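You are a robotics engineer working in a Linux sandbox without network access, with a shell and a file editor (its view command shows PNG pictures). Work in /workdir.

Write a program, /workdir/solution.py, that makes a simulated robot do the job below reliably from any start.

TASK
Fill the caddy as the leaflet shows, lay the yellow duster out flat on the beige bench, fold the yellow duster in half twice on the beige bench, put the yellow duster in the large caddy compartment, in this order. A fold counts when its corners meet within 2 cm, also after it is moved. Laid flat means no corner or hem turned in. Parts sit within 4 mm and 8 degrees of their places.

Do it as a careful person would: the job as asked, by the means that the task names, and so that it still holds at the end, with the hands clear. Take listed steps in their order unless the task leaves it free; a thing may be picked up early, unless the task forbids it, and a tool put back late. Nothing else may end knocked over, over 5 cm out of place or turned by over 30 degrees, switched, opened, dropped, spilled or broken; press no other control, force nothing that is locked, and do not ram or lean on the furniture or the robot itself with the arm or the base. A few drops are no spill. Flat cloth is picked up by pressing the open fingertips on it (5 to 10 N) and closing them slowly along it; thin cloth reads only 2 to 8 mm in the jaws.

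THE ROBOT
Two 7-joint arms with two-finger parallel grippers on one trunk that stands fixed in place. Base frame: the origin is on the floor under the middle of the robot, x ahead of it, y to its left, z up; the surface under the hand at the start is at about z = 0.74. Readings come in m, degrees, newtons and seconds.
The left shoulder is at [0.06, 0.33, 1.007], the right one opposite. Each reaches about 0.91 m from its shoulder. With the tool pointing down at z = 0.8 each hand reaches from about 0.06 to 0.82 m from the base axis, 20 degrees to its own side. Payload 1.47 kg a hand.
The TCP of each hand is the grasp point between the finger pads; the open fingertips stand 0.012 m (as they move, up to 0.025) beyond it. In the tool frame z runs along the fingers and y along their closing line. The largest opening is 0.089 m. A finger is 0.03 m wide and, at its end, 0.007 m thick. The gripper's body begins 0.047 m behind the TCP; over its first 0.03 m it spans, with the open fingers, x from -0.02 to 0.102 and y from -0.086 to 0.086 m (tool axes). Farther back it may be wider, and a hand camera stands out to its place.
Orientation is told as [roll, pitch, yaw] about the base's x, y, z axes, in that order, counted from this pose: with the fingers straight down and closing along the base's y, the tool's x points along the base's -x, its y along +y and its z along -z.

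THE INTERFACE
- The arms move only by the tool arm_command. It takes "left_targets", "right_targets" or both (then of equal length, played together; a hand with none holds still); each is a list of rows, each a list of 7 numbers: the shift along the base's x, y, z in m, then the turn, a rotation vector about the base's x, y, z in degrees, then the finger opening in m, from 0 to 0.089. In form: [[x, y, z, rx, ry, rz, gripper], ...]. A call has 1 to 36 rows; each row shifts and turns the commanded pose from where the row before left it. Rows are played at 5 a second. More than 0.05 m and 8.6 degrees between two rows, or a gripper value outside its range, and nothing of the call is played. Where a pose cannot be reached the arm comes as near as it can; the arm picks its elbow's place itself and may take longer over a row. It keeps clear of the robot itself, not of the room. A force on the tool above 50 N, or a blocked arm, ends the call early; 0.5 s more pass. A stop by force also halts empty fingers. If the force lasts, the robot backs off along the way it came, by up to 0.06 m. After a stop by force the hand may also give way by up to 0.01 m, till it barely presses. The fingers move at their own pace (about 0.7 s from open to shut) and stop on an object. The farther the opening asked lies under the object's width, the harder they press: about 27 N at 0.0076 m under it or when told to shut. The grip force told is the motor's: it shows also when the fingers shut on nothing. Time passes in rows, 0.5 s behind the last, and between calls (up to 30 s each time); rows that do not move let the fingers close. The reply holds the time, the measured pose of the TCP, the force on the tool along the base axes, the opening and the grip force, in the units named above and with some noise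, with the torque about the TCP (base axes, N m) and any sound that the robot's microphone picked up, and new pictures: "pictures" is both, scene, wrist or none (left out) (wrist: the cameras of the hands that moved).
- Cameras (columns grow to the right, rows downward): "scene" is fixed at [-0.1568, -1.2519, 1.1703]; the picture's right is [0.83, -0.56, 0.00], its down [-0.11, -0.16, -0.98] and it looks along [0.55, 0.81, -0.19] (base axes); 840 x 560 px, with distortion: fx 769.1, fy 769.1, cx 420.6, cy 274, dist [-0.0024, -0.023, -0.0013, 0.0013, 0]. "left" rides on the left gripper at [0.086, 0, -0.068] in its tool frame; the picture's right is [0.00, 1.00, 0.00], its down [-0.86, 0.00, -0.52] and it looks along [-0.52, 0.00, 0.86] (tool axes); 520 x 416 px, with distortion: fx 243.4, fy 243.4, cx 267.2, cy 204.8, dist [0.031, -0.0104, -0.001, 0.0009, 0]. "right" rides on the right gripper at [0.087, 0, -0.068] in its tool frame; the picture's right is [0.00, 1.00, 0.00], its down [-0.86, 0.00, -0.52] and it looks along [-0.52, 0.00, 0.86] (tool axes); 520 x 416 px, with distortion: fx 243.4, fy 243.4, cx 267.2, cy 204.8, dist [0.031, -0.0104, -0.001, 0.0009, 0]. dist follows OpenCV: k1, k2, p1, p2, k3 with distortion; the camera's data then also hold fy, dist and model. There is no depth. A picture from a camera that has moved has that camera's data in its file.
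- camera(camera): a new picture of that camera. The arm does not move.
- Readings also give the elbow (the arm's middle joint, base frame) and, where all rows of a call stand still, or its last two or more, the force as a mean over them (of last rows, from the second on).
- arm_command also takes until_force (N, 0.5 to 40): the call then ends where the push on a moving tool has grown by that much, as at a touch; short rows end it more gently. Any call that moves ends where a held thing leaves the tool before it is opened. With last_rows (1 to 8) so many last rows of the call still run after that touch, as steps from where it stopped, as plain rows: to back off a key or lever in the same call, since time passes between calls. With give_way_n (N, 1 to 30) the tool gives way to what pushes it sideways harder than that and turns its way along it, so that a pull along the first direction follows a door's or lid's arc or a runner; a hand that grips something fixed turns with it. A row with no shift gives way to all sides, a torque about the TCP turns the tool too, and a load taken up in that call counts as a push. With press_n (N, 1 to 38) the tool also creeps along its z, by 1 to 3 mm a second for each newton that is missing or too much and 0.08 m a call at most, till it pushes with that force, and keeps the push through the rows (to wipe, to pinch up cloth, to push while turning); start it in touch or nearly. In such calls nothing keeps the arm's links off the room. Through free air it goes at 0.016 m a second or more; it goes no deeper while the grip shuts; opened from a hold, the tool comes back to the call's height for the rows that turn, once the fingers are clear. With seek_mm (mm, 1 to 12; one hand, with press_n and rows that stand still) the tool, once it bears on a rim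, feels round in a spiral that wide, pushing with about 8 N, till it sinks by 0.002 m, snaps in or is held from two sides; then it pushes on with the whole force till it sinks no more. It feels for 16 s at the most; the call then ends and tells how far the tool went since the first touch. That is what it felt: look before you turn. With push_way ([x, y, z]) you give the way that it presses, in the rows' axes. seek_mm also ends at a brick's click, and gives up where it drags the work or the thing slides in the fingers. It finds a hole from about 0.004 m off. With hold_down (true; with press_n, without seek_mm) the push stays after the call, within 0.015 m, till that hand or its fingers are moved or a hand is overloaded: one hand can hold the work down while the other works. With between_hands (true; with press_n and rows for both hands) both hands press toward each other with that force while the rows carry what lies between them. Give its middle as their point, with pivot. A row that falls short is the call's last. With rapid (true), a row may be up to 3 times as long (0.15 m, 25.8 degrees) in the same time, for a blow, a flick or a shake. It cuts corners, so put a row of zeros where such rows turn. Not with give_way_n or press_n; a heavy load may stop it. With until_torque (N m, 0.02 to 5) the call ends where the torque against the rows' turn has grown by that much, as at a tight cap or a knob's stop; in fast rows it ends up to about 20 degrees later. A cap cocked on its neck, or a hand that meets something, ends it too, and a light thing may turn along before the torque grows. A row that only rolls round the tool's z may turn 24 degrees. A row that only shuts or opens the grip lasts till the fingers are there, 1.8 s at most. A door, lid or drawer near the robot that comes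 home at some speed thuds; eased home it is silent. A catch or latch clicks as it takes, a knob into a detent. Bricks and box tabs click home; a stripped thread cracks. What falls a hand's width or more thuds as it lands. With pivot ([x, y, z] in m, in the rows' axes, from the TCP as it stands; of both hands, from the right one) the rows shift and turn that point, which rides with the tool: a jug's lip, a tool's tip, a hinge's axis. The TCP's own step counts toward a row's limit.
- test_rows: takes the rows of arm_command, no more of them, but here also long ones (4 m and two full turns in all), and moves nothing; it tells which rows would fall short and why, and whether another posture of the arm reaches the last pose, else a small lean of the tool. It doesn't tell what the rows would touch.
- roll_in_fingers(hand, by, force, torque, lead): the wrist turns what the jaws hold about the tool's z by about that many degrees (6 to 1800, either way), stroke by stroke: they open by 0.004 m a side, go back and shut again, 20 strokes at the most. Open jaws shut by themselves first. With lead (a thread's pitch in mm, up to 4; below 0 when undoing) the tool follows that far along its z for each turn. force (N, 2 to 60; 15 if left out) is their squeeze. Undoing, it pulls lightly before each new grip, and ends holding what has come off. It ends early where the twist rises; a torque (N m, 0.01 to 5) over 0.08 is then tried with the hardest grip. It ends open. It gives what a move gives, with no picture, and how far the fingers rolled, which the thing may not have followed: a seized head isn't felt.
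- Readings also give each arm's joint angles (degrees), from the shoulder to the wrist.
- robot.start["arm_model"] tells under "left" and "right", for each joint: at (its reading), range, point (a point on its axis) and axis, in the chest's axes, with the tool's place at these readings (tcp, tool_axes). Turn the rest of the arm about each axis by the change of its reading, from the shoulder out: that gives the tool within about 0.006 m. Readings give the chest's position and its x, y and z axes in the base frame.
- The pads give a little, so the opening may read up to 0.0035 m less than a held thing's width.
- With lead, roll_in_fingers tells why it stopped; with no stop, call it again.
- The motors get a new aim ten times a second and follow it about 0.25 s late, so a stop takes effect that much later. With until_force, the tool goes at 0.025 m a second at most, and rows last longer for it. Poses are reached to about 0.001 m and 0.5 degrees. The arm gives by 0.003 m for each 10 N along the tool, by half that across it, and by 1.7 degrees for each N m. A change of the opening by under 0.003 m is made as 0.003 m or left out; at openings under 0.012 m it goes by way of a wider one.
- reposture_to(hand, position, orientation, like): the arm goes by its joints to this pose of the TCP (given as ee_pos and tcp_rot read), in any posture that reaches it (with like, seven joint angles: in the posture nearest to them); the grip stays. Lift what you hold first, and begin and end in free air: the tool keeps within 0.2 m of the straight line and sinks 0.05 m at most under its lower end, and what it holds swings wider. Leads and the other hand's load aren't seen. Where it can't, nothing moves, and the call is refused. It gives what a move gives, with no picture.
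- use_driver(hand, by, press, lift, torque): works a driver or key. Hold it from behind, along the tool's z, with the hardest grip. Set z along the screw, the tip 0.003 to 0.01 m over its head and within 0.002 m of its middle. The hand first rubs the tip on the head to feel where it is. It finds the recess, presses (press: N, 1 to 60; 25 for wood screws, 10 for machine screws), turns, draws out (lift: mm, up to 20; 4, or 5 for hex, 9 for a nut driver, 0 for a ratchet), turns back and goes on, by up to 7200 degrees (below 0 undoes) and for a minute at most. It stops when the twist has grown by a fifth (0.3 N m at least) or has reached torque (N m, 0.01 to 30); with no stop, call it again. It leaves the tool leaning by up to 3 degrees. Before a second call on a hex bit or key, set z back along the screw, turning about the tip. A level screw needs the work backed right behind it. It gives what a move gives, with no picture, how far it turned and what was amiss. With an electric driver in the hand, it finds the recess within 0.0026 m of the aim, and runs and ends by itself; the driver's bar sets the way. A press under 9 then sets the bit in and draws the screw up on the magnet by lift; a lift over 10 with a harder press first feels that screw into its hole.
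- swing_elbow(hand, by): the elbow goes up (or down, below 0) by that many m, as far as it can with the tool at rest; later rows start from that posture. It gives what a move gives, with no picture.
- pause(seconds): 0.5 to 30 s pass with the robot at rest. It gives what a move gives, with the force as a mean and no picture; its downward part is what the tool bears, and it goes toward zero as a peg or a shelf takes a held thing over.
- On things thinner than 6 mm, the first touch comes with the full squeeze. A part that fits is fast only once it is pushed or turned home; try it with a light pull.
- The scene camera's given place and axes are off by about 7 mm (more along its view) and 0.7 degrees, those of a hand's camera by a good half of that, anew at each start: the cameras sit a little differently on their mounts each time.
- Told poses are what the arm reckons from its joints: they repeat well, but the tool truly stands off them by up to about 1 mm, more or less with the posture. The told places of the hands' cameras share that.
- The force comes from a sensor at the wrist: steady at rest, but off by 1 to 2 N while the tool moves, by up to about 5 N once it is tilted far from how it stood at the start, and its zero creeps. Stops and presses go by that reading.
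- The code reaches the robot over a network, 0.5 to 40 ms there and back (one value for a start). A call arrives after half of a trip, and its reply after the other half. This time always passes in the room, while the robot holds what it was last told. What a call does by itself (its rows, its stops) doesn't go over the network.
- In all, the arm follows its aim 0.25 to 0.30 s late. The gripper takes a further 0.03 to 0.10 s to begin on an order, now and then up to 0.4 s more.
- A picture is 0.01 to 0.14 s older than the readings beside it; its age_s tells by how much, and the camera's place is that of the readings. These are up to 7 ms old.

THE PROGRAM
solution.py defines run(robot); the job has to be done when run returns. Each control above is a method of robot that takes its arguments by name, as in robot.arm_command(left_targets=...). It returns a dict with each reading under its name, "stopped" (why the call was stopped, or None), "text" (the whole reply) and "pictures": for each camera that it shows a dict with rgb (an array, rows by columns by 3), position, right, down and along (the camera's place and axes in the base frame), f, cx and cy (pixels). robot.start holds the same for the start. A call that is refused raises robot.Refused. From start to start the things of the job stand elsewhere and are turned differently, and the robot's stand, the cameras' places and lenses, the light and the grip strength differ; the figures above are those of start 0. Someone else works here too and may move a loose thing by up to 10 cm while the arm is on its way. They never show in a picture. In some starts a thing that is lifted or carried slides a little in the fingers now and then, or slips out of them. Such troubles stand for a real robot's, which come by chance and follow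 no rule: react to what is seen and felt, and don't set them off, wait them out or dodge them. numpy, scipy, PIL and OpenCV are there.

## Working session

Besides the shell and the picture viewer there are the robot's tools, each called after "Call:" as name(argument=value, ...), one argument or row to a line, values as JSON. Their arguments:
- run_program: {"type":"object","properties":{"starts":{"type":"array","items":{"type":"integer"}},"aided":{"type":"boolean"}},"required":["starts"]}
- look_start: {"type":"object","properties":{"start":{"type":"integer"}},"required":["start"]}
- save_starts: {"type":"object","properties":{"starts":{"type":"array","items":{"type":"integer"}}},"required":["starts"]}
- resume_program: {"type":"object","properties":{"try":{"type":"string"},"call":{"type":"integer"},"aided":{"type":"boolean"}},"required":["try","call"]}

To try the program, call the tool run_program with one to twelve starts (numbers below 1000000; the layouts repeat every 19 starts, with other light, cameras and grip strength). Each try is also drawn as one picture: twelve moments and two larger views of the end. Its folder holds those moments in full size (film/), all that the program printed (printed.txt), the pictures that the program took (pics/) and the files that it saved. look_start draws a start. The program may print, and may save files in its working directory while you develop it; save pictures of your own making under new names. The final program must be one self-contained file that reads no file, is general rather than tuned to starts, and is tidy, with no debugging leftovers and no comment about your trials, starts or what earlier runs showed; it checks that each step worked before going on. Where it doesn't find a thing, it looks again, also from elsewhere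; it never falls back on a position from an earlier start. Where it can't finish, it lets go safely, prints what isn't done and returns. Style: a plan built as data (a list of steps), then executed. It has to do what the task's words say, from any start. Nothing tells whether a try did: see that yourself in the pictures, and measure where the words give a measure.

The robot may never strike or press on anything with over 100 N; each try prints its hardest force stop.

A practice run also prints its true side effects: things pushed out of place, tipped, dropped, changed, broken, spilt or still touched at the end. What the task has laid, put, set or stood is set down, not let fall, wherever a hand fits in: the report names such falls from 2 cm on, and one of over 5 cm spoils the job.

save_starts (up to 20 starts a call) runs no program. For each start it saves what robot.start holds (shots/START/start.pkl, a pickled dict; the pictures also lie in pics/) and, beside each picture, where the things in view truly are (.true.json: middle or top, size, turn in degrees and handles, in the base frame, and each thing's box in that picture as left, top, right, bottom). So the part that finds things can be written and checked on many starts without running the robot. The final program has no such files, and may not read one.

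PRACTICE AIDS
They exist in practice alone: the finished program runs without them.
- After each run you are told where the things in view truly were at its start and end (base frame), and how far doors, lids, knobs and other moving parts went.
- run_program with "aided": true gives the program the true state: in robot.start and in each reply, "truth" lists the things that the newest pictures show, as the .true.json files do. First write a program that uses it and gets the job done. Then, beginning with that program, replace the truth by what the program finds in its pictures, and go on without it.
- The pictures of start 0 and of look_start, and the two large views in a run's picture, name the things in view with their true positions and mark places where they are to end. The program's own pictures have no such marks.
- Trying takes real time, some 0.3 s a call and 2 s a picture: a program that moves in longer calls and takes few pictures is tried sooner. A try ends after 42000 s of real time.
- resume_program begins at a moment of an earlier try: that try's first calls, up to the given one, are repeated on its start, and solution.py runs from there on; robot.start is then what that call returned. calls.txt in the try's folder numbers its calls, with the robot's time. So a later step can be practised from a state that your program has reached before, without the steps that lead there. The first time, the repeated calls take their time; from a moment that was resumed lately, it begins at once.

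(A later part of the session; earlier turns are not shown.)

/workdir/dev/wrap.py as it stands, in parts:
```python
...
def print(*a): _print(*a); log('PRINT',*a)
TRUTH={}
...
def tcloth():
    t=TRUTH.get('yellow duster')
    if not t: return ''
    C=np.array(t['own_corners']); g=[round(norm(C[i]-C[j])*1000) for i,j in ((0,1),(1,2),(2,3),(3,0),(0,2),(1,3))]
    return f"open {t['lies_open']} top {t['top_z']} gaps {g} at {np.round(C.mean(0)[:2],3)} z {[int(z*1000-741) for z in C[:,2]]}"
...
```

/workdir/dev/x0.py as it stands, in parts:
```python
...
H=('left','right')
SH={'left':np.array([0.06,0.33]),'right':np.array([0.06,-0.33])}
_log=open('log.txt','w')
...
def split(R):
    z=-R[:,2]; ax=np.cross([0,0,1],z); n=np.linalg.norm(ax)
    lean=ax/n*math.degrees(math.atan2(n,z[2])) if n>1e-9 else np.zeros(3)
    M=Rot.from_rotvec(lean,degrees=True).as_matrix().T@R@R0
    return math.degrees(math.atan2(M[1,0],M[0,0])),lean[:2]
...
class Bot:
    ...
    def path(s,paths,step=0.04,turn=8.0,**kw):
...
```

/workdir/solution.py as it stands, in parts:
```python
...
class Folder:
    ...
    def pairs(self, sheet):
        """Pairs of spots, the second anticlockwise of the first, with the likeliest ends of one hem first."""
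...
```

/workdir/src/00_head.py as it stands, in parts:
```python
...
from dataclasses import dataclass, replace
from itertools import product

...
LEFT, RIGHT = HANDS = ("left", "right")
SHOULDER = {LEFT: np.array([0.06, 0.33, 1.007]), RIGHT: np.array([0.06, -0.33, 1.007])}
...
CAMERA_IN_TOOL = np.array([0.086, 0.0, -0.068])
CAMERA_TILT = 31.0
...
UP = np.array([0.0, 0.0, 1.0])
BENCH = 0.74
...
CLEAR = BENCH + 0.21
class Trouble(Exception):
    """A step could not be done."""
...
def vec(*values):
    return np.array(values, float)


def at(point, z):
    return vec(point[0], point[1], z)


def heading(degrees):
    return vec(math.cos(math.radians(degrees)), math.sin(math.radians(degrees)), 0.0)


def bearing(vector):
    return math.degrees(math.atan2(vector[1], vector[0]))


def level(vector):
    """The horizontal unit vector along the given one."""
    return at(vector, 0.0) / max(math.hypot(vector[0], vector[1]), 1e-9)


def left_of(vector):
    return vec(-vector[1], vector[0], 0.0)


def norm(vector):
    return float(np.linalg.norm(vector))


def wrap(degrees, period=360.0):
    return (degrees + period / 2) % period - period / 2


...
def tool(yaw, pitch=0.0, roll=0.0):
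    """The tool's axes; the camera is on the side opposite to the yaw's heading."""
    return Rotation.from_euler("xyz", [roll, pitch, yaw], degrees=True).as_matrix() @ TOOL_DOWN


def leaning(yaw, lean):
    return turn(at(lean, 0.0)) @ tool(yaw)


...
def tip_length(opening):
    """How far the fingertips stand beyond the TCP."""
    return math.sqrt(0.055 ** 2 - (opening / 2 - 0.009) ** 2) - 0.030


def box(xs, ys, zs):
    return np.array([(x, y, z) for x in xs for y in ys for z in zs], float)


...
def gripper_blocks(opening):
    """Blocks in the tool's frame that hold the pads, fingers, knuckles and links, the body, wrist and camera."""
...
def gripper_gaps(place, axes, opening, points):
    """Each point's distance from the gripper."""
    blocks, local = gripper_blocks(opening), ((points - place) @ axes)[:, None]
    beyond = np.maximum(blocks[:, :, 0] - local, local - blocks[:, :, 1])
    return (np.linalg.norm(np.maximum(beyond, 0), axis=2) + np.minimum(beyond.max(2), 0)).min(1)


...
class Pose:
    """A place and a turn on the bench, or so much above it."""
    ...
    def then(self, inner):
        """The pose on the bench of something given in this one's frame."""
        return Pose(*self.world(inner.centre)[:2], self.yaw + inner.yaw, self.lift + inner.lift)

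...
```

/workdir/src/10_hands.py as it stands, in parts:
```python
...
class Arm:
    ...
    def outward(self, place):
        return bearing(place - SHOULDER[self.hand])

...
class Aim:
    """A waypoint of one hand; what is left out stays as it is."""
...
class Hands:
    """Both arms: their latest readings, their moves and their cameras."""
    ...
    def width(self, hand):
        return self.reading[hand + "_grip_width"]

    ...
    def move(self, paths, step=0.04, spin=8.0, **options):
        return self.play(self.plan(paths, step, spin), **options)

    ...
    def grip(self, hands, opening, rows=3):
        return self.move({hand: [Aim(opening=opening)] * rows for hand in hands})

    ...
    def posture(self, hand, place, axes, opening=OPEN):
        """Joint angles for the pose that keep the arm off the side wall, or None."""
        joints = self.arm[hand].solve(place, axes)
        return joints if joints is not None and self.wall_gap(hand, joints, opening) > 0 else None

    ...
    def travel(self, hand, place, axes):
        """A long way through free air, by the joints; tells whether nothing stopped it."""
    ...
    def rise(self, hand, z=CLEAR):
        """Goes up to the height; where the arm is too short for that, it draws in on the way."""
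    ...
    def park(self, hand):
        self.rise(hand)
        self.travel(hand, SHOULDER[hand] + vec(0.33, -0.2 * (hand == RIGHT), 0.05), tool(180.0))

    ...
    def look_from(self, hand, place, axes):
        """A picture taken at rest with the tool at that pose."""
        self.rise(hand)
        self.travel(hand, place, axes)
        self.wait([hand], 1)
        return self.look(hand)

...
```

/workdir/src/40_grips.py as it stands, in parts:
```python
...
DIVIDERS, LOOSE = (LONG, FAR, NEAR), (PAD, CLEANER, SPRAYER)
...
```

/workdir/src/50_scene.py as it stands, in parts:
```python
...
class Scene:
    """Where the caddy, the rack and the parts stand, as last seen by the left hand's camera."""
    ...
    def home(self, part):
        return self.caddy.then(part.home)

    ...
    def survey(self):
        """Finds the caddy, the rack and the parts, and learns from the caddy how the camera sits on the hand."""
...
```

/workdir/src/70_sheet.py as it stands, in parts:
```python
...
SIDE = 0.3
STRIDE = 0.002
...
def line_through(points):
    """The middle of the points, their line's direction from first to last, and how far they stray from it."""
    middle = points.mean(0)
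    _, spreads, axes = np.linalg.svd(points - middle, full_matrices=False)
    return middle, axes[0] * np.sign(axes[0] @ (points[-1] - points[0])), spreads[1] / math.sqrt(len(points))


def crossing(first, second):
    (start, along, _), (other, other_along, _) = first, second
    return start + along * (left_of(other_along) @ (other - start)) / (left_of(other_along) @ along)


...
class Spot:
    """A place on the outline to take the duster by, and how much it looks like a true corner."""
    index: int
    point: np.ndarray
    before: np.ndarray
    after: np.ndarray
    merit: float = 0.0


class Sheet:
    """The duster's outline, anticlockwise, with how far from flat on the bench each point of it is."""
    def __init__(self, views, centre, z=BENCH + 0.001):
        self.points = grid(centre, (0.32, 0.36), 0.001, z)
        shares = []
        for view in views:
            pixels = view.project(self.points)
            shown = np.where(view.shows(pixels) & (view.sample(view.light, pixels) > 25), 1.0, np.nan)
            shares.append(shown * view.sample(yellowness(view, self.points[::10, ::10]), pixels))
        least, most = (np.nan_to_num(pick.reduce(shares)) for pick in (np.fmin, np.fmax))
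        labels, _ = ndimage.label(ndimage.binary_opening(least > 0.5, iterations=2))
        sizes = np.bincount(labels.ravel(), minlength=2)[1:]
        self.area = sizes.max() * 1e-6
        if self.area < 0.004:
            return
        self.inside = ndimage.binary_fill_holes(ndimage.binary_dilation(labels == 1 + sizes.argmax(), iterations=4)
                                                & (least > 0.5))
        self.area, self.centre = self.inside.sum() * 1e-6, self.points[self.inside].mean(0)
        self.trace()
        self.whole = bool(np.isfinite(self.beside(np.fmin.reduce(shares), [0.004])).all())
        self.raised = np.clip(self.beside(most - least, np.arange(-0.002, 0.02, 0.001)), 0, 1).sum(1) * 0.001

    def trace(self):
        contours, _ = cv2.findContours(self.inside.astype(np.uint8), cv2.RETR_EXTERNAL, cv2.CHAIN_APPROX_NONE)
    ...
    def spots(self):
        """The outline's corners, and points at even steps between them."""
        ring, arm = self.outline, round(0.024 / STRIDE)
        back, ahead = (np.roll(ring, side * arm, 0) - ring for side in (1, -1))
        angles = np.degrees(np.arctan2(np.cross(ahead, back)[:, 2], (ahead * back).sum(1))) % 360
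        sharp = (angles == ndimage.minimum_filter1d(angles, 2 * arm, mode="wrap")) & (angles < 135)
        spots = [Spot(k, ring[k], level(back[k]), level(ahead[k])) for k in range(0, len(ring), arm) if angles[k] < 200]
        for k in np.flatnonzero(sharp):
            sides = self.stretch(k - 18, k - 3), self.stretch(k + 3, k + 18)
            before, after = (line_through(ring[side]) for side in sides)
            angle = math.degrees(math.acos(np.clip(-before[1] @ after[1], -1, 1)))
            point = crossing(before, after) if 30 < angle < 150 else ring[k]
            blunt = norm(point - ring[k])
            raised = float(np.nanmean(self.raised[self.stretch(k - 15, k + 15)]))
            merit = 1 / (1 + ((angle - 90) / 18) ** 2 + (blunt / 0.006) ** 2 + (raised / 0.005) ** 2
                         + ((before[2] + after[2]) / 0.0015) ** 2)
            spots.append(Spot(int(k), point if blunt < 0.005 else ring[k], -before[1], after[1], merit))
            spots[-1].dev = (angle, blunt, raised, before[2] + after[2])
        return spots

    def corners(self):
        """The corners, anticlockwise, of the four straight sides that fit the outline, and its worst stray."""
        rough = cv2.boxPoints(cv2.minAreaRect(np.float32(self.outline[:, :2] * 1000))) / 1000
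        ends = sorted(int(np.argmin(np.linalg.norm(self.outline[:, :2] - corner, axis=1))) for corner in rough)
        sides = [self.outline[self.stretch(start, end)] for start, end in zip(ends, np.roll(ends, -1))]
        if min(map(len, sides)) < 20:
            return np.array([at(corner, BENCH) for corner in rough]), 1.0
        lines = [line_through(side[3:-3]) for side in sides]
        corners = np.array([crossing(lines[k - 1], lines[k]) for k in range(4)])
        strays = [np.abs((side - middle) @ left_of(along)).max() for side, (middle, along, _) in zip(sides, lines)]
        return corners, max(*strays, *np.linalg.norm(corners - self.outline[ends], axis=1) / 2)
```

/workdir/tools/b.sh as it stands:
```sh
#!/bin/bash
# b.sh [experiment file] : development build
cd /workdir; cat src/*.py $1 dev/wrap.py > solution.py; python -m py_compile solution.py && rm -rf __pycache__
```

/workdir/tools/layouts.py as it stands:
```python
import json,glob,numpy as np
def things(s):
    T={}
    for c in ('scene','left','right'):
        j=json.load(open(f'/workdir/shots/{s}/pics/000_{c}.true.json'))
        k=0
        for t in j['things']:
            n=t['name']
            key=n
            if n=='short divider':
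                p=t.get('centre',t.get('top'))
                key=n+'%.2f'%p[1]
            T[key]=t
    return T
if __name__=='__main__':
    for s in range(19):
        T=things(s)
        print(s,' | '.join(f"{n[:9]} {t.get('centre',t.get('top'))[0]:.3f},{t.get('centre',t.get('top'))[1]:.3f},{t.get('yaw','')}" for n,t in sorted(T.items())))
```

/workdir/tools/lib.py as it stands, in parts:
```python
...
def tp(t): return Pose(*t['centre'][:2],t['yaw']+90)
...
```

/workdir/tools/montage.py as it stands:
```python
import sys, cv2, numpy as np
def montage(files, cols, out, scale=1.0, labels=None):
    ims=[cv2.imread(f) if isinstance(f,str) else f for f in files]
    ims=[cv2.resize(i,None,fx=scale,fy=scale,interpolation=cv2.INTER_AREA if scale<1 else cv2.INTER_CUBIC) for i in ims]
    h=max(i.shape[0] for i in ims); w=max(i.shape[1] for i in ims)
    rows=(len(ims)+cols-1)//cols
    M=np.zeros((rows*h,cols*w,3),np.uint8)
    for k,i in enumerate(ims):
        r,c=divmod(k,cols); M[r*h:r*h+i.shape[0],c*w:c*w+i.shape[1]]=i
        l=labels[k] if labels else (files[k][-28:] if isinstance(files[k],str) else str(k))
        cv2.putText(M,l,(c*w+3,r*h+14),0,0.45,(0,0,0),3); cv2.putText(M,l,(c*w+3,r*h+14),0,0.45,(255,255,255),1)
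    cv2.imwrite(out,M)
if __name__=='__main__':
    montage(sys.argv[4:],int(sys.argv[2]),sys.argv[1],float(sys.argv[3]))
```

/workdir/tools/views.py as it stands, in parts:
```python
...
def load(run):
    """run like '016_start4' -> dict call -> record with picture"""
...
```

View /workdir/viz/m.png

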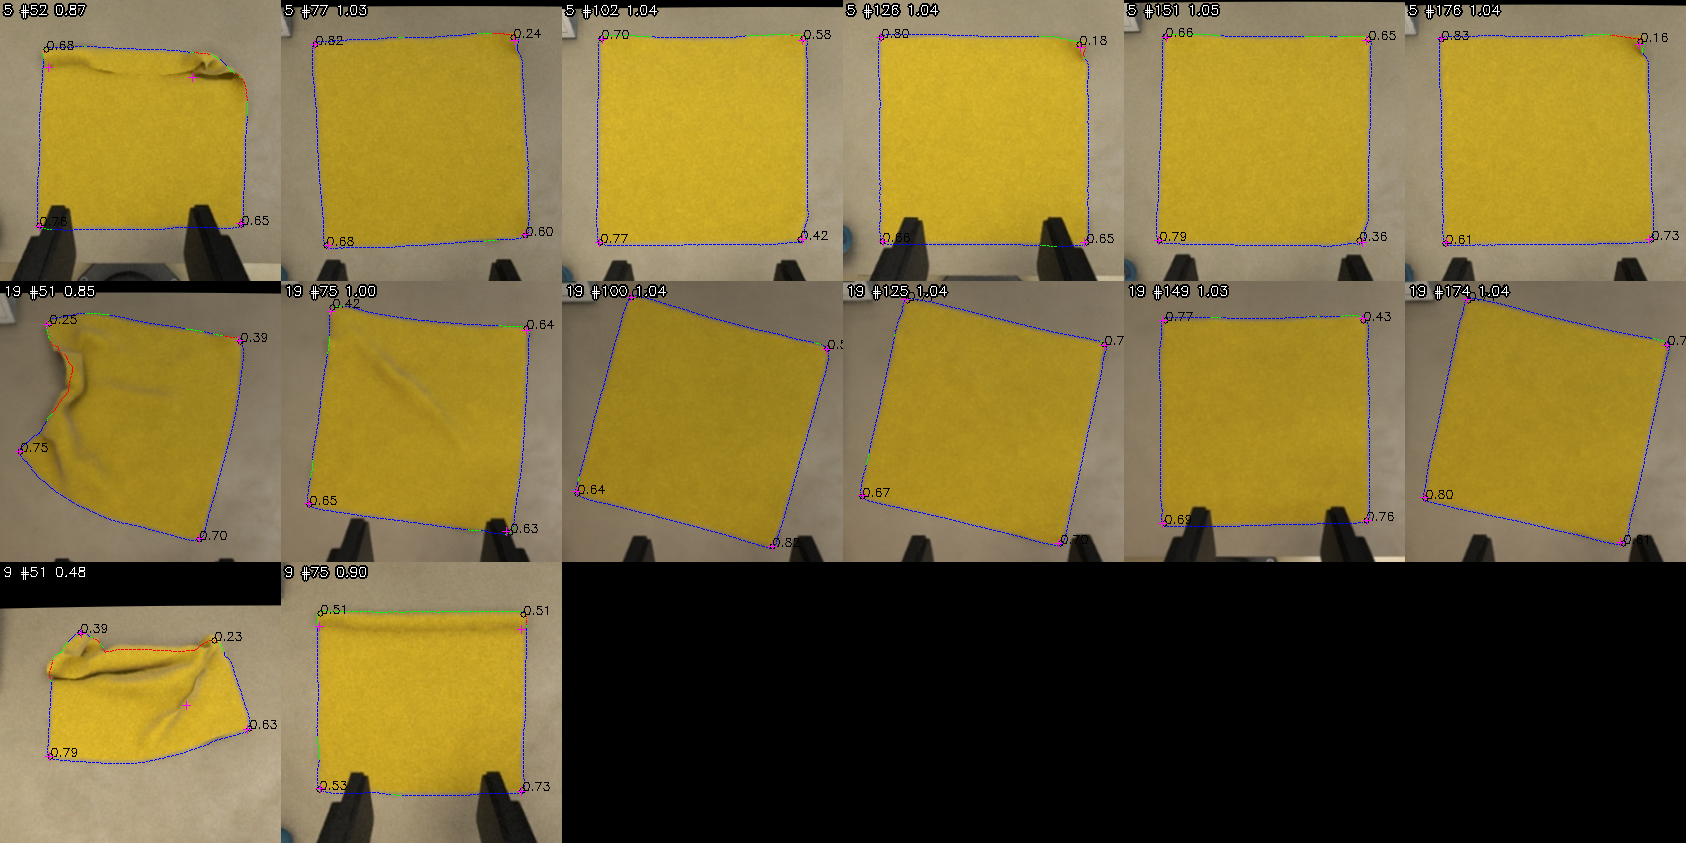

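```bash
cd /workdir && cat > src/80_duster.py <<'E'


# ---------------------------------------------------------------- handling the duster

HEM_PINCH, FOLD_PINCH = 0.04, 0.05
HANGING = 0.273


@dataclass
class Pinch:
    """Where a hand's fingertips are, and the tool's yaw: the pleat between them runs along it."""
    point: np.ndarray
    yaw: float

    def moved(self, offset):
        return Pinch(self.point + offset, self.yaw)


def swing(start, end, count=6):
    """Stages from one to the other, rising first; a pair of hands turns about its middle."""
    stages, middles = [], [np.mean([pinch.point for pinch in ends.values()], 0) for ends in (start, end)]
    for share in np.linspace(0, 1, count + 1)[1:]:
        late = share ** 1.5
        middle = middles[0] + (middles[1] - middles[0]) * vec(late, late, share ** 0.7)
        stages.append({})
        for hand in start:
            before, after = start[hand].point - middles[0], end[hand].point - middles[1]
            arm = heading(bearing(before) + late * wrap(bearing(after) - bearing(before)))
            stages[-1][hand] = Pinch(middle + arm * (norm(before) + late * (norm(after) - norm(before))),
                                     start[hand].yaw + late * (end[hand].yaw - start[hand].yaw))
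    return stages


def laying(end, direction, length, drag):
    """Stages that lay down cloth hanging that far, with a drag along the direction, up to the end."""
    curve = [(length + drag * 5 / 3, length + 0.025), (length + drag * 2 / 3, length - 0.008),
             (length - 0.03, length - 0.03), (0.15 * length, 0.17 * length), (0.0, 0.005)]
    return [{hand: pinch.moved(UP * height - direction * back) for hand, pinch in end.items()} for back, height in curve]


class Folder:
    """Spreads, folds and stows the duster."""

    def __init__(self, hands, scene):
        self.hands = hands
        self.scene = scene
        self.centre = None

    def see(self):
        """Finds the duster's outline, from above and from three sides."""
        hands = self.hands
        hands.rise(LEFT)
        hands.park(RIGHT)
        centre = self.work_spot() if self.centre is None else self.centre
        for attempt in range(4):
            views = [hands.look_from(LEFT, *self.viewpoint(centre, 180, 0))]
            sheet = Sheet(views, centre)
            if sheet.area < 0.004:
                centre = self.work_spot() + vec(0, 0.25, 0) * (-1) ** attempt
                continue
            centre = at(sheet.centre, BENCH)
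            views += [hands.look_from(LEFT, *self.viewpoint(centre, yaw, 32)) for yaw in (90, 215, 335)]
            sheet, self.centre = Sheet(views, centre), centre
            log('SEE',round(sheet.area/0.09,3),sheet.whole,round(sheet.stray,4),np.round(sheet.sides*1000),np.round(sheet.curls*1000),tcloth())
            if sheet.whole:
                return sheet
        raise Trouble("the duster was not found")

    def viewpoint(self, target, yaw, slant):
        """The reachable pose nearest to one that looks at the target along that heading and slant."""
        options = []
        for change, less, nearer in product((0, 20, -20), (0, 8, 16, 24), (0, 0.05, 0.1, 0.15, 0.25)):
            eye = target + 0.4 * UP - heading(yaw + change) * (0.4 * math.tan(math.radians(slant - less)) - 0.06)
            axes = tool(yaw + change, min(max(CAMERA_TILT - slant + less, 0), 40))
            place = eye - axes @ CAMERA_IN_TOOL + nearer * level(SHOULDER[LEFT] - eye)
            options.append((abs(change) / 40 + less / 8 + nearer / 0.04, place, axes))
        for _, place, axes in sorted(options, key=lambda option: option[0]):
            if self.hands.posture(LEFT, place, axes) is not None:
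                return place, axes
        raise Trouble("the duster lies out of sight")

    def fingertips(self, hand, pinch, opening=0.0, most=32):
        """The aim that puts the fingertips there, leaning no more than reach needs; or None."""
        for lean in range(0, most + 1, 4):
            axes = leaning(pinch.yaw, -left_of(level(pinch.point - SHOULDER[hand])) * lean)
            place = pinch.point - axes[:, 2] * tip_length(opening) + UP * abs(axes[2, 1]) * (opening / 2 + 0.004)
            if self.hands.posture(hand, place, axes, opening) is not None:
                return Aim(place, axes)
        return None

    def aims(self, stages, opening=0.0, most=32):
        """Each hand's aims through the stages; None if any of them is out of reach or too near to something."""
        paths, obstacles = {hand: [] for hand in stages[0]}, self.scene.obstacles()
        body = np.concatenate([box(*block) for block in gripper_blocks(opening)])
        for stage in stages:
            for hand, pinch in stage.items():
                aim = self.fingertips(hand, pinch, opening, most)
                if aim is None or gripper_gaps(aim.place, aim.axes, opening, obstacles).min() < 0.008:
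                    return None
                paths[hand].append(aim)
            for one, other in permutations([path[-1] for path in paths.values()], 2):
                if gripper_gaps(one.place, one.axes, opening, body @ other.axes.T + other.place).min() < 0.004:
                    return None
        return paths

    def pinch(self, pinches, opening):
        """Takes the duster at those places; tells whether each hand holds it."""
        hands = self.hands
        low = {hand: Aim(at(pinch.point, BENCH + 0.0045 + tip_length(opening)), tool(pinch.yaw))
               for hand, pinch in pinches.items()}
        middle = np.mean([pinch.point for pinch in pinches.values()], 0)
        for hand, pinch in pinches.items():
            apart = level(pinch.point - middle) * max(0.12 - norm(pinch.point - middle), 0)
            standby = self.fingertips(hand, pinch.moved(apart + UP * (CLEAR - BENCH - 0.02)))
            hands.rise(hand)
            hands.travel(hand, standby.place, standby.axes)
        hands.move({hand: [Aim(aim.place + UP * 0.07, aim.axes, opening), aim] for hand, aim in low.items()}, step=0.03)
        hands.move({hand: [Aim()] * 3 + [Aim(opening=0.0)] * 3 for hand in pinches}, press_n=7)
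        log('PINCH',[hands.width(h) for h in pinches],[np.round((hands.place(h)-low[h].place)*1000,1) for h in pinches])
        return self.holds(pinches)

    def holds(self, hands):
        return all(self.hands.width(hand) > 0.0012 for hand in hands)

    def release(self, hands, opening):
        self.hands.move({hand: [Aim(opening=opening)] * 3 + [Aim(self.hands.aim[hand].place + UP * 0.06)]
                         for hand in hands}, step=0.03)

    def stretch(self):
        """Moves the hands apart until the cloth between them is taut; tells how far apart they are then."""
        hands = self.hands
        left, right = (hands.aim[hand].place for hand in HANDS)
        way = level(left - right)
        more = way * (0.36 - norm(left - right)) / 2
        hands.move({LEFT: [Aim(left + more)], RIGHT: [Aim(right - more)]}, step=0.002, until_force=2.5)
        hands.move({hand: [Aim(hands.aim[hand].place - side * 0.002 * way)] for hand, side in zip(HANDS, (1, -1))})
        log('STRETCH',round(norm(hands.place(LEFT) - hands.place(RIGHT)),4))
        return norm(hands.aim[LEFT].place - hands.aim[RIGHT].place)

    def spreading(self, spot, yaws, apart):
        """The stages that lay the duster out on the spot, and those that then brush its far hem over."""
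        end = {hand: Pinch(spot + vec(HANGING - SIDE / 2, side * apart / 2, 0), yaws[hand])
               for hand, side in zip(HANDS, (1, -1))}
        brush = [{hand: pinch.moved(vec(ahead, 0, up)) for hand, pinch in end.items()}
                 for ahead, up in ((0.0, 0.008), (0.07, 0.008), (0.06, 0.06))]
        return laying(end, heading(0), HANGING, 0.06), brush

    def work_spot(self):
        """The middle of a free square of bench on which both hands can spread the duster."""
        for back, aside in sorted(product((0, 0.04, 0.08), np.arange(0, 0.3, 0.02)), key=sum):
            spot = vec(max(self.scene.edge + 0.19, 0.5) + back, -aside, BENCH)
            lay, brush = self.spreading(spot, {LEFT: -90, RIGHT: 90}, SIDE)
            if np.abs(self.scene.obstacles() - spot)[:, :2].max(1).min() > SIDE / 2 + 0.04:
                if self.aims(lay) and self.aims(brush, 0.06):
                    return spot
        raise Trouble("there is no room to spread the duster")

    def ways_to_open(self, sheet, spot):
        """Yields pinches on the outline, best first, with the hands' yaws once aloft and their aims on the way up."""
        for first, second in sheet.pairs()[:200]:
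            ends = first.pinch(first.after, first.before), second.pinch(second.before, second.after)
            for (left, right), flips in product((ends, ends[::-1]), product((0, 180), repeat=2)):
                axis, apart = bearing(left.point - right.point), norm(left.point - right.point)
                pinches = {hand: Pinch(one.point, one.yaw + flip) for hand, one, flip in zip(HANDS, (left, right), flips)}
                yaws = {hand: pinches[hand].yaw + wrap(90 - axis) + wrap(axis + facing - one.yaw)
                        for hand, one, facing in zip(HANDS, (left, right), (180, 0))}
                if abs(wrap(90 - axis)) < 110 and self.aims([pinches], HEM_PINCH, 0):
                    lift = self.aims(swing(pinches, self.spreading(spot, yaws, apart)[0][0]))
                    if lift and self.aims(self.spreading(spot, yaws, HANGING)[0]):
                        log('PAIR',round(first.merit,2),round(second.merit,2),round(apart,3),round(axis),flips,tnear(first.point),tnear(second.point))
                        yield pinches, yaws, lift

    def open_out(self, sheet):
        """Takes the duster by two places on its outline, stretches it in the air and lays it down again."""
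        hands, spot = self.hands, self.work_spot()
        pinches, yaws, lift = next(self.ways_to_open(sheet, spot), (None,) * 3)
        if pinches is None:
            raise Trouble("the duster cannot be reached")
        apart = norm(pinches[LEFT].point - pinches[RIGHT].point)
        if self.pinch(pinches, HEM_PINCH) and hands.move(lift):
            apart = self.stretch()
        if hands.place(LEFT)[2] > BENCH + 0.06:
            lay, brush = self.spreading(spot, yaws, apart)
            hands.move(self.aims(lay), step=0.02)
            hands.grip(HANDS, 0.06)
            hands.move(self.aims(brush, 0.06), step=0.012)
            self.centre = spot
        else:
            self.release(HANDS, HEM_PINCH)

    def spread(self):
        """Lays the duster out flat; gives its outline then."""
        for attempt in range(10):
            sheet = self.see()
            if sheet.sides.min() > 0.297 and sheet.stray < 0.007 and sheet.curls.max() < 0.006 + 0.002 * attempt:
                return sheet
            self.open_out(sheet)
        raise Trouble("the duster does not lie flat")

    def ways_to_fold(self, sheet, spot):
        """Yields costs, pinches on a line that halves the duster, and where and which way to lay it down."""
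        middles = (sheet.corners + np.roll(sheet.corners, -1, 0)) / 2
        for k in np.flatnonzero(sheet.sides > 0.25):
            way = level(middles[k] - middles[k - 2])
            ends = at(middles[k] - 0.019 * way, BENCH), at(middles[k - 2] + 0.019 * way, BENCH)
            half = norm(ends[0] - ends[1]) / 2
            for flips, axis, side, ahead, aside in product(product((0, 180), repeat=2), (90, 0, 180), (1, -1),
                                                           (0, 0.04), (0, 0.04, -0.04, -0.08, 0.08)):
                twist = wrap(axis - bearing(way))
                if abs(twist) < 50:
                    yaws = bearing(way) + 180 + flips[0], bearing(way) + flips[1]
                    direction = side * left_of(heading(axis))
                    middle = spot + vec(ahead, aside, 0) + 0.06 * direction
                    end = {hand: Pinch(middle + heading(axis) * half * sign, yaw + twist)
                           for hand, sign, yaw in zip(HANDS, (1, -1), yaws)}
                    cost = abs(twist) / 20 + sum(flips) / 360 + (ahead + abs(aside)) / 0.04 + (axis != 90) + (side > 0) / 2
                    yield cost, {hand: Pinch(*one) for hand, one in zip(HANDS, zip(ends, yaws))}, end, direction

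    def fold(self, sheet):
        """Lifts the duster by its middle line, so that the halves hang together, and lays it down."""
        spot = self.work_spot()
        spot[0] = max(self.scene.edge + 0.12, 0.45)
        ways = sorted(self.ways_to_fold(sheet, spot), key=lambda way: way[0])
        for most, (cost, pinches, end, direction) in product((0, 8, 16), ways):
            lay = laying(end, direction, 0.128, 0.04)
            paths = self.aims([pinches], FOLD_PINCH, 0) and self.aims(swing(pinches, lay[0], 4) + lay[1:], 0.0, most)
            if paths:
                break
        else:
            raise Trouble("the duster cannot be reached to fold it")
        log('FOLD',most,round(cost,1),pinches,end,direction)
        if self.pinch(pinches, FOLD_PINCH):
            self.hands.move({hand: path[:4] for hand, path in paths.items()}, step=0.02)
            peek(self.hands,'hang')
            self.hands.move({hand: path[4:] for hand, path in paths.items()}, step=0.015)
            peek(self.hands,'laid')
        self.release(HANDS, 0.02)
        self.hands.move({hand: [Aim(self.hands.aim[hand].place + UP * 0.1 + sign * 0.04 * level(end[LEFT].point - end[RIGHT].point))] for hand, sign in zip(HANDS, (1, -1))})
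        self.centre = np.mean([pinch.point for pinch in end.values()], 0) - 0.06 * direction
E
python - <<'E'
p='/workdir/src/70_sheet.py'; s=open(p).read()
s=s.replace('''    merit: float = 0.0

''','''    inward: np.ndarray
    merit: float = 0.0

    def pinch(self, hem, side):
        """The pinch beside the spot, with its pleat along the hem that leads to the other hand."""
        if not self.merit:
            return Pinch(at(self.point + 0.018 * self.inward, BENCH), bearing(hem))
        inward = left_of(hem) * np.sign(left_of(hem) @ self.inward)
        along = 0.018 + 0.016 * np.clip((hem @ side) / max(inward @ side, 0.3), -0.5, 1.0)
        return Pinch(at(self.point + 0.016 * inward + along * hem, BENCH), bearing(hem))

''',1)
s=s.replace("spots = [Spot(k, ring[k], level(back[k]), level(ahead[k])) for k in range(0, len(ring), arm) if angles[k] < 200]",
"spots = [Spot(k, ring[k], level(back[k]), level(ahead[k]), -self.outward[k])\n                 for k in range(0, len(ring), arm) if angles[k] < 200]")
s=s.replace("-before[1], after[1], merit))","-before[1], after[1], -self.outward[k], merit))").replace("            spots[-1].dev = (angle, blunt, raised, before[2] + after[2])\n","")
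s=s[:s.index("    def corners(self):")]+'''    def pairs(self):
        """Pairs of spots, the second anticlockwise of the first, with the likeliest ends of one near hem first."""
        options = []
        for first, second in permutations(self.spots(), 2):
            between, apart = self.stretch(first.index, second.index), norm(second.point - first.point)
            if 0.13 < apart < 0.315 and len(between) * STRIDE < 0.33:
                flat, far = np.mean(self.raised[between] < 0.004), first.point[0] + second.point[0]
                options.append((first.merit + second.merit + 0.3 * flat + apart - far, first, second))
        return [option[1:] for option in sorted(options, key=lambda option: -option[0])]

    def square_up(self):
        """Fits four straight sides: their corners and lengths, the outline's worst stray and the corners' curl."""
        rough = cv2.boxPoints(cv2.minAreaRect(np.float32(self.outline[:, :2] * 1000))) / 1000
        ends = sorted(int(np.argmin(np.linalg.norm(self.outline[:, :2] - corner, axis=1))) for corner in rough)
        sides = [self.outline[self.stretch(start, end)] for start, end in zip(ends, np.roll(ends, -1))]
        self.corners, self.stray = self.outline[ends], 1.0
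        if min(map(len, sides)) >= 20:
            lines = [line_through(side[3:-3]) for side in sides]
            self.corners = np.array([crossing(lines[k - 1], lines[k]) for k in range(4)])
            strays = [np.abs((side - middle) @ left_of(along)).max() for side, (middle, along, _) in zip(sides, lines)]
            self.stray = max(*strays, *np.linalg.norm(self.corners - self.outline[ends], axis=1) / 2)
        self.sides = np.linalg.norm(np.roll(self.corners, -1, 0) - self.corners, axis=1)
        self.curls = np.array([self.raised[self.stretch(end - 10, end + 10)].mean() for end in ends])
'''
s=s.replace(""".sum(1) * 0.001
""",""".sum(1) * 0.001
        self.square_up()
""")
open(p,'w').write(s)
p='/workdir/src/00_head.py'; s=open(p).read()
s=s.replace("from itertools import product","from itertools import permutations, product")
open(p,'w').write(s)
E
cat >> dev/wrap.py <<'E'
def peek(H,tag,cam='scene'):
    H.robot.camera(camera=cam); t=TRUTH.get('yellow duster')
    if t: C=np.array(t['own_corners']); log('PEEK',tag,tcloth().split(' at ')[0],np.round((C-vec(*C.mean(0)[:2],0.741))*1000).astype(int).tolist())
E
cat > dev/e.py <<'E'
def run(robot):
    H=Hands(robot); S=Scene(H); F=Folder(H,S)
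    H.park(RIGHT)
    S.survey(); S.edge=S.rack.x-0.1315; log('MOUNT',H.mount[LEFT].tolist())
    S.where={p:q for p,q in S.where.items() if q.y>S.caddy.y-0.2}
    log('SPOT',F.work_spot())
    try:
        sh=F.spread(); peek(H,'flat')
        for k in range(2):
            F.fold(sh); sh=F.see(); peek(H,'fold')
    except Trouble as e: print('TROUBLE',e); return
E
cat > /tmp/c4.py <<'E'
exec(open('/workdir/tools/lib.py').read())
import time
def log(*a): print('   ',*a)
tnear=lambda p:''
Pinch.__repr__=lambda p:f"({p.point[0]:.3f},{p.point[1]:.3f},{wrap(p.yaw):.0f})"
class Stop(Exception): pass
def stop(*a,**k): raise Stop
class R: pass
def rect(c,hx,hy):
    r=R(); r.corners=np.array([c+vec(a*hx,b*hy,0) for a,b in((1,-1),(1,1),(-1,1),(-1,-1))]); r.sides=np.linalg.norm(np.roll(r.corners,-1,0)-r.corners,axis=1); return r
for s in range(19):
    d=pickle.load(open(f'shots/{s}/start.pkl','rb')); T=layout(s); t=T['yellow duster']
    r=R(); r.start=d; H=Hands(r); S=Scene(H); F=Folder(H,S)
    S.caddy=tp(T['caddy']); S.rack=tp(T['long divider']).then(Pose(0.0175,0,0)); H.wall=S.rack.y+0.28; S.edge=S.rack.x-0.1315
    for q in LOOSE: S.where[q]=S.home(q)
    t0=time.time(); c=F.work_spot(); print(s,c,round(time.time()-t0,1)); F.pinch=stop
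    last=[]
    def log(*a): last[:]=a; print('   ',*a[1:])
    for k in range(2):
        try: F.fold(rect(c,0.15 if k==0 else 0.075,0.15))
        except Stop: c=np.mean([p.point for p in last[4].values()],0)-0.06*last[5]
        except Trouble as e: print(s,e)
    if time.time()-t0>2: print('   slow',time.time()-t0)
E
python /tmp/c4.py | sed "s/'left': //g; s/'right': //g"
```

```text
0 [ 0.57 -0.16  0.74] 0.2
    0 0.0 {(0.570,-0.029,-90), (0.570,-0.291,90)} {(0.560,-0.029,-90), (0.560,-0.291,90)} [ 1. -0. -0.]
    0 1.5 {(0.444,-0.160,0), (0.556,-0.160,-180)} {(0.444,-0.220,0), (0.556,-0.220,-180)} [-0. -1.  0.]
1 [ 0.5  -0.1   0.74] 0.1
    0 0.0 {(0.500,0.031,-90), (0.500,-0.231,90)} {(0.510,0.031,-90), (0.510,-0.231,90)} [ 1. -0. -0.]
    0 1.0 {(0.506,-0.100,-180), (0.394,-0.100,0)} {(0.506,-0.160,-180), (0.394,-0.160,0)} [ 0. -1. -0.]
2 [ 0.57 -0.    0.74] 0.0
    0 0.0 {(0.570,0.131,-90), (0.570,-0.131,90)} {(0.560,0.131,-90), (0.560,-0.131,90)} [ 1. -0. -0.]
    0 1.0 {(0.556,0.000,-180), (0.444,0.000,0)} {(0.556,-0.060,-180), (0.444,-0.060,0)} [ 0. -1. -0.]
3 [ 0.5  -0.    0.74] 0.0
    0 0.0 {(0.500,0.131,-90), (0.500,-0.131,90)} {(0.510,0.131,-90), (0.510,-0.131,90)} [ 1. -0. -0.]
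    0 1.0 {(0.506,0.000,-180), (0.394,0.000,0)} {(0.506,-0.060,-180), (0.394,-0.060,0)} [ 0. -1. -0.]
4 [ 0.52 -0.06  0.74] 0.1
    0 0.0 {(0.520,0.071,-90), (0.520,-0.191,90)} {(0.510,0.071,-90), (0.510,-0.191,90)} [ 1. -0. -0.]
    0 1.0 {(0.506,-0.060,-180), (0.394,-0.060,0)} {(0.506,-0.120,-180), (0.394,-0.120,0)} [ 0. -1. -0.]
5 [ 0.62 -0.02  0.74] 0.1
    0 0.0 {(0.620,0.111,-90), (0.620,-0.151,90)} {(0.610,0.111,-90), (0.610,-0.151,90)} [ 1. -0. -0.]
    0 1.0 {(0.606,-0.020,-180), (0.494,-0.020,0)} {(0.606,-0.080,-180), (0.494,-0.080,0)} [ 0. -1. -0.]
6 [ 0.5  -0.22  0.74] 0.3
    0 0.0 {(0.500,-0.089,-90), (0.500,-0.351,90)} {(0.510,-0.089,-90), (0.510,-0.351,90)} [ 1. -0. -0.]
    0 1.5 {(0.394,-0.220,0), (0.506,-0.220,-180)} {(0.394,-0.280,0), (0.506,-0.280,-180)} [-0. -1.  0.]
7 [ 0.57 -0.06  0.74] 0.2
    0 0.0 {(0.570,0.071,-90), (0.570,-0.191,90)} {(0.560,0.071,-90), (0.560,-0.191,90)} [ 1. -0. -0.]
    0 1.0 {(0.556,-0.060,-180), (0.444,-0.060,0)} {(0.556,-0.120,-180), (0.444,-0.120,0)} [ 0. -1. -0.]
8 [ 0.62 -0.02  0.74] 0.1
    0 0.0 {(0.620,0.111,-90), (0.620,-0.151,90)} {(0.610,0.111,-90), (0.610,-0.151,90)} [ 1. -0. -0.]
    0 1.0 {(0.606,-0.020,-180), (0.494,-0.020,0)} {(0.606,-0.080,-180), (0.494,-0.080,0)} [ 0. -1. -0.]
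9 [ 0.5  -0.08  0.74] 0.0
    0 0.0 {(0.500,0.051,-90), (0.500,-0.211,90)} {(0.510,0.051,-90), (0.510,-0.211,90)} [ 1. -0. -0.]
    0 1.0 {(0.506,-0.080,-180), (0.394,-0.080,0)} {(0.506,-0.140,-180), (0.394,-0.140,0)} [ 0. -1. -0.]
10 [ 0.62 -0.02  0.74] 0.1
    0 0.0 {(0.620,0.111,-90), (0.620,-0.151,90)} {(0.610,0.111,-90), (0.610,-0.151,90)} [ 1. -0. -0.]
    0 1.0 {(0.606,-0.020,-180), (0.494,-0.020,0)} {(0.606,-0.080,-180), (0.494,-0.080,0)} [ 0. -1. -0.]
11 [ 0.52 -0.02  0.74] 0.1
    0 0.0 {(0.520,0.111,-90), (0.520,-0.151,90)} {(0.510,0.111,-90), (0.510,-0.151,90)} [ 1. -0. -0.]
    0 1.0 {(0.506,-0.020,-180), (0.394,-0.020,0)} {(0.506,-0.080,-180), (0.394,-0.080,0)} [ 0. -1. -0.]
12 [ 0.57 -0.06  0.74] 0.1
    0 0.0 {(0.570,0.071,-90), (0.570,-0.191,90)} {(0.560,0.071,-90), (0.560,-0.191,90)} [ 1. -0. -0.]
    0 1.0 {(0.556,-0.060,-180), (0.444,-0.060,0)} {(0.556,-0.120,-180), (0.444,-0.120,0)} [ 0. -1. -0.]
13 [ 0.5  -0.    0.74] 0.0
    0 0.0 {(0.500,0.131,-90), (0.500,-0.131,90)} {(0.510,0.131,-90), (0.510,-0.131,90)} [ 1. -0. -0.]
    0 1.0 {(0.506,0.000,-180), (0.394,0.000,0)} {(0.506,-0.060,-180), (0.394,-0.060,0)} [ 0. -1. -0.]
14 [ 0.5  -0.06  0.74] 0.2
    0 0.0 {(0.500,0.071,-90), (0.500,-0.191,90)} {(0.510,0.071,-90), (0.510,-0.191,90)} [ 1. -0. -0.]
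    0 1.0 {(0.506,-0.060,-180), (0.394,-0.060,0)} {(0.506,-0.120,-180), (0.394,-0.120,0)} [ 0. -1. -0.]
15 [ 0.52 -0.02  0.74] 0.1
    0 0.0 {(0.520,0.111,-90), (0.520,-0.151,90)} {(0.510,0.111,-90), (0.510,-0.151,90)} [ 1. -0. -0.]
    0 1.0 {(0.506,-0.020,-180), (0.394,-0.020,0)} {(0.506,-0.080,-180), (0.394,-0.080,0)} [ 0. -1. -0.]
16 [ 0.5  -0.    0.74] 0.0
    0 0.0 {(0.500,0.131,-90), (0.500,-0.131,90)} {(0.510,0.131,-90), (0.510,-0.131,90)} [ 1. -0. -0.]
    0 1.0 {(0.506,0.000,-180), (0.394,0.000,0)} {(0.506,-0.060,-180), (0.394,-0.060,0)} [ 0. -1. -0.]
17 [ 0.5  -0.16  0.74] 0.2
    0 0.0 {(0.500,-0.029,-90), (0.500,-0.291,90)} {(0.510,-0.029,-90), (0.510,-0.291,90)} [ 1. -0. -0.]
    0 1.0 {(0.506,-0.160,-180), (0.394,-0.160,0)} {(0.506,-0.220,-180), (0.394,-0.220,0)} [ 0. -1. -0.]
18 [ 0.57 -0.06  0.74] 0.1
    0 0.0 {(0.570,0.071,-90), (0.570,-0.191,90)} {(0.560,0.071,-90), (0.560,-0.191,90)} [ 1. -0. -0.]
    0 1.0 {(0.556,-0.060,-180), (0.444,-0.060,0)} {(0.556,-0.120,-180), (0.444,-0.120,0)} [ 0. -1. -0.]
```

```bash
cd /workdir && tools/b.sh dev/e.py && echo ok
```

```text
ok
```

Call:
run_program(
  starts=[1,3,5,11,13,15],
  aided=true,
)

```text
start 1: the program ran to its end; ended at 214 s after 115 calls; force stops 0; side effects: none; picture: runs/026_start1/film.png
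truly, at the start (base frame, m): caddy middle [0.52, 0.41, 0.765], turned -90.0 degrees; long divider middle [0.344, 0.41, 0.765], turned -90.0 degrees; short divider middle [0.379, 0.476, 0.765], turned -90.0 degrees; short divider middle [0.379, 0.344, 0.765], turned -90.0 degrees; glass spray bottle middle [0.267, 0.348, 0.816], turned -33.0 degrees; cream cleaner bottle middle [0.355, 0.6, 0.811], turned -24.0 degrees; pink sponge middle [0.293, 0.475, 0.77], turned -78.0 degrees; yellow duster middle [0.482, -0.068, 0.754], its own corners [[0.515, 0.018, 0.741], [0.594, -0.031, 0.745], [0.425, -0.22, 0.741], [0.361, 0.004, 0.741]], 40% lying open; beige bench top [0.53, -0.28, 0.74], turned -90.0 degrees; large caddy compartment top [0.52, 0.464, 0.743], turned -90.0 degrees; leaflet middle [0.734, 0.41, 0.873], turned -90.0 degrees
truly, at the end (base frame, m): caddy middle [0.52, 0.41, 0.765], turned -90.0 degrees; short divider middle [0.379, 0.344, 0.765], turned -90.0 degrees; glass spray bottle middle [0.267, 0.348, 0.816], turned -33.0 degrees; yellow duster middle [0.456, -0.095, 0.75], its own corners [[0.378, -0.027, 0.741], [0.386, -0.07, 0.741], [0.45, -0.055, 0.741], [0.434, -0.019, 0.748]], 27% lying open; beige bench top [0.53, -0.28, 0.74], turned -90.0 degrees; large caddy compartment top [0.52, 0.464, 0.743], turned -90.0 degrees

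start 3: the program ran to its end; ended at 540 s after 272 calls; force stops 0; side effects: none; picture: runs/026_start3/film.png
truly, at the start (base frame, m): caddy middle [0.561, 0.49, 0.765], turned -89.0 degrees; long divider middle [0.394, 0.46, 0.765], turned -90.0 degrees; short divider middle [0.429, 0.526, 0.765], turned -90.0 degrees; short divider middle [0.429, 0.394, 0.765], turned -90.0 degrees; glass spray bottle middle [0.333, 0.311, 0.816], turned -95.0 degrees; cream cleaner bottle middle [0.339, 0.668, 0.811], turned 144.0 degrees; pink sponge middle [0.331, 0.466, 0.77], turned -115.0 degrees; yellow duster middle [0.487, 0.067, 0.755], its own corners [[0.545, 0.135, 0.741], [0.602, 0.048, 0.741], [0.378, 0.067, 0.741], [0.434, 0.191, 0.741]], 37% lying open; beige bench top [0.58, -0.23, 0.74], turned -90.0 degrees; large caddy compartment top [0.56, 0.544, 0.743], turned -89.0 degrees; leaflet middle [0.789, 0.489, 0.873], turned -88.0 degrees
truly, at the end (base frame, m): caddy middle [0.561, 0.49, 0.765], turned -89.0 degrees; long divider middle [0.394, 0.46, 0.765], turned -90.0 degrees; short divider middle [0.429, 0.526, 0.765], turned -90.0 degrees; short divider middle [0.429, 0.394, 0.765], turned -90.0 degrees; glass spray bottle middle [0.333, 0.311, 0.816], turned -95.0 degrees; pink sponge middle [0.331, 0.466, 0.77], turned -115.0 degrees; yellow duster middle [0.539, -0.023, 0.741], its own corners [[0.414, -0.192, 0.741], [0.641, -0.142, 0.743], [0.62, 0.138, 0.746], [0.381, 0.108, 0.75]], 89% lying open; beige bench top [0.58, -0.23, 0.74], turned -90.0 degrees; large caddy compartment top [0.56, 0.544, 0.743], turned -89.0 degrees; leaflet middle [0.789, 0.489, 0.873], turned -88.0 degrees
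TROUBLE the duster does not lie flat

start 5: the program ran to its end; ended at 155 s after 89 calls; force stops 0; side effects: none; picture: runs/026_start5/film.png
truly, at the start (base frame, m): caddy middle [0.708, 0.44, 0.765], turned -89.0 degrees; long divider middle [0.544, 0.41, 0.765], turned -90.0 degrees; short divider middle [0.579, 0.476, 0.765], turned -90.0 degrees; short divider middle [0.579, 0.344, 0.765], turned -90.0 degrees; glass spray bottle middle [0.477, 0.217, 0.816], turned 55.0 degrees; cream cleaner bottle middle [0.463, 0.535, 0.811], turned -171.0 degrees; pink sponge middle [0.485, 0.324, 0.77], turned -73.0 degrees; yellow duster middle [0.657, -0.018, 0.756], its own corners [[0.739, 0.042, 0.741], [0.768, -0.059, 0.741], [0.52, -0.044, 0.741], [0.643, 0.101, 0.741]], 40% lying open; beige bench top [0.73, -0.28, 0.74], turned -90.0 degrees; large caddy compartment top [0.708, 0.494, 0.743], turned -89.0 degrees
truly, at the end (base frame, m): caddy middle [0.708, 0.44, 0.765], turned -89.0 degrees; long divider middle [0.544, 0.41, 0.765], turned -90.0 degrees; short divider middle [0.579, 0.344, 0.765], turned -90.0 degrees; glass spray bottle middle [0.477, 0.217, 0.816], turned 55.0 degrees; cream cleaner bottle middle [0.463, 0.535, 0.811], turned -171.0 degrees; pink sponge middle [0.485, 0.324, 0.77], turned -73.0 degrees; yellow duster middle [0.55, -0.019, 0.743], its own corners [[0.476, 0.137, 0.743], [0.478, -0.167, 0.746], [0.484, -0.171, 0.741], [0.482, 0.131, 0.741]], 52% lying open; beige bench top [0.73, -0.28, 0.74], turned -90.0 degrees; large caddy compartment top [0.708, 0.494, 0.743], turned -89.0 degrees
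TROUBLE the duster cannot be reached to fold it

start 11: the program ran to its end; ended at 315 s after 163 calls; force stops 0; side effects: none; picture: runs/026_start11/film.png
truly, at the start (base frame, m): caddy middle [0.62, 0.41, 0.765], turned -90.0 degrees; long divider middle [0.444, 0.41, 0.765], turned -90.0 degrees; short divider middle [0.479, 0.476, 0.765], turned -90.0 degrees; short divider middle [0.479, 0.344, 0.765], turned -90.0 degrees; glass spray bottle middle [0.387, 0.31, 0.816], turned -43.0 degrees; cream cleaner bottle middle [0.448, 0.591, 0.811], turned 69.0 degrees; pink sponge middle [0.396, 0.421, 0.77], turned -100.0 degrees; yellow duster middle [0.525, -0.057, 0.757], its own corners [[0.58, 0.013, 0.742], [0.641, -0.051, 0.743], [0.409, -0.121, 0.741], [0.492, 0.028, 0.752]], 37% lying open; beige bench top [0.63, -0.28, 0.74], turned -90.0 degrees; large caddy compartment top [0.62, 0.464, 0.743], turned -90.0 degrees; leaflet middle [0.834, 0.41, 0.873], turned -90.0 degrees
truly, at the end (base frame, m): caddy middle [0.62, 0.41, 0.765], turned -90.0 degrees; long divider middle [0.444, 0.41, 0.765], turned -90.0 degrees; short divider middle [0.479, 0.476, 0.765], turned -90.0 degrees; short divider middle [0.479, 0.344, 0.765], turned -90.0 degrees; glass spray bottle middle [0.387, 0.31, 0.816], turned -43.0 degrees; cream cleaner bottle middle [0.448, 0.591, 0.811], turned 69.0 degrees; pink sponge middle [0.396, 0.421, 0.77], turned -100.0 degrees; yellow duster middle [0.447, -0.017, 0.746], its own corners [[0.384, 0.054, 0.77], [0.366, 0.036, 0.742], [0.386, 0.04, 0.763], [0.383, 0.053, 0.748]], 27% lying open; beige bench top [0.63, -0.28, 0.74], turned -90.0 degrees; large caddy compartment top [0.62,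 0.464, 0.743], turned -90.0 degrees

start 13: the program ran to its end; ended at 250 s after 140 calls; force stops 0; side effects: none; picture: runs/026_start13/film.png
truly, at the start (base frame, m): caddy middle [0.57, 0.46, 0.765], turned -90.0 degrees; long divider middle [0.394, 0.46, 0.765], turned -90.0 degrees; short divider middle [0.429, 0.526, 0.765], turned -90.0 degrees; short divider middle [0.429, 0.394, 0.765], turned -90.0 degrees; glass spray bottle middle [0.332, 0.344, 0.816], turned 164.0 degrees; cream cleaner bottle middle [0.338, 0.617, 0.811], turned -140.0 degrees; pink sponge middle [0.333, 0.425, 0.77], turned 161.0 degrees; yellow duster middle [0.463, 0.045, 0.755], its own corners [[0.538, 0.106, 0.746], [0.581, 0.005, 0.741], [0.338, 0.015, 0.741], [0.434, 0.155, 0.741]], 39% lying open; beige bench top [0.58, -0.23, 0.74], turned -90.0 degrees; large caddy compartment top [0.57, 0.514, 0.743], turned -90.0 degrees; leaflet middle [0.79, 0.447, 0.873], turned -90.0 degrees
truly, at the end (base frame, m): caddy middle [0.57, 0.46, 0.765], turned -90.0 degrees; long divider middle [0.394, 0.46, 0.765], turned -90.0 degrees; short divider middle [0.429, 0.526, 0.765], turned -90.0 degrees; short divider middle [0.429, 0.394, 0.765], turned -90.0 degrees; glass spray bottle middle [0.332, 0.344, 0.816], turned 164.0 degrees; cream cleaner bottle middle [0.338, 0.617, 0.811], turned -140.0 degrees; pink sponge middle [0.333, 0.425, 0.77], turned 161.0 degrees; yellow duster middle [0.449, 0.001, 0.745], its own corners [[0.412, 0.073, 0.744], [0.376, 0.059, 0.741], [0.374, 0.068, 0.742], [0.384, 0.076, 0.741]], 27% lying open; beige bench top [0.58, -0.23, 0.74], turned -90.0 degrees; large caddy compartment top [0.57, 0.514, 0.743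], turned -90.0 degrees

start 15: the program ran to its end; ended at 264 s after 138 calls; force stops 0; side effects: none; picture: runs/026_start15/film.png
truly, at the start (base frame, m): caddy middle [0.62, 0.41, 0.765], turned -90.0 degrees; long divider middle [0.444, 0.41, 0.765], turned -90.0 degrees; short divider middle [0.479, 0.476, 0.765], turned -90.0 degrees; short divider middle [0.479, 0.344, 0.765], turned -90.0 degrees; glass spray bottle middle [0.393, 0.277, 0.816], turned 11.0 degrees; cream cleaner bottle middle [0.452, 0.6, 0.811], turned 1.0 degrees; pink sponge middle [0.375, 0.453, 0.77], turned 114.0 degrees; yellow duster middle [0.498, -0.036, 0.755], its own corners [[0.552, 0.029, 0.745], [0.612, -0.047, 0.741], [0.406, -0.166, 0.741], [0.433, 0.078, 0.741]], 38% lying open; beige bench top [0.63, -0.28, 0.74], turned -90.0 degrees; large caddy compartment top [0.62, 0.464, 0.743], turned -90.0 degrees
truly, at the end (base frame, m): caddy middle [0.62, 0.41, 0.765], turned -90.0 degrees; long divider middle [0.444, 0.41, 0.765], turned -90.0 degrees; short divider middle [0.479, 0.476, 0.765], turned -90.0 degrees; short divider middle [0.479, 0.344, 0.765], turned -90.0 degrees; glass spray bottle middle [0.393, 0.277, 0.816], turned 11.0 degrees; cream cleaner bottle middle [0.452, 0.6, 0.811], turned 1.0 degrees; yellow duster middle [0.447, -0.017, 0.746], its own corners [[0.409, 0.054, 0.742], [0.37, 0.03, 0.741], [0.372, 0.053, 0.742], [0.374, 0.051, 0.741]], 26% lying open; beige bench top [0.63, -0.28, 0.74], turned -90.0 degrees; large caddy compartment top [0.62, 0.464, 0.743], turned -90.0 degrees
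```

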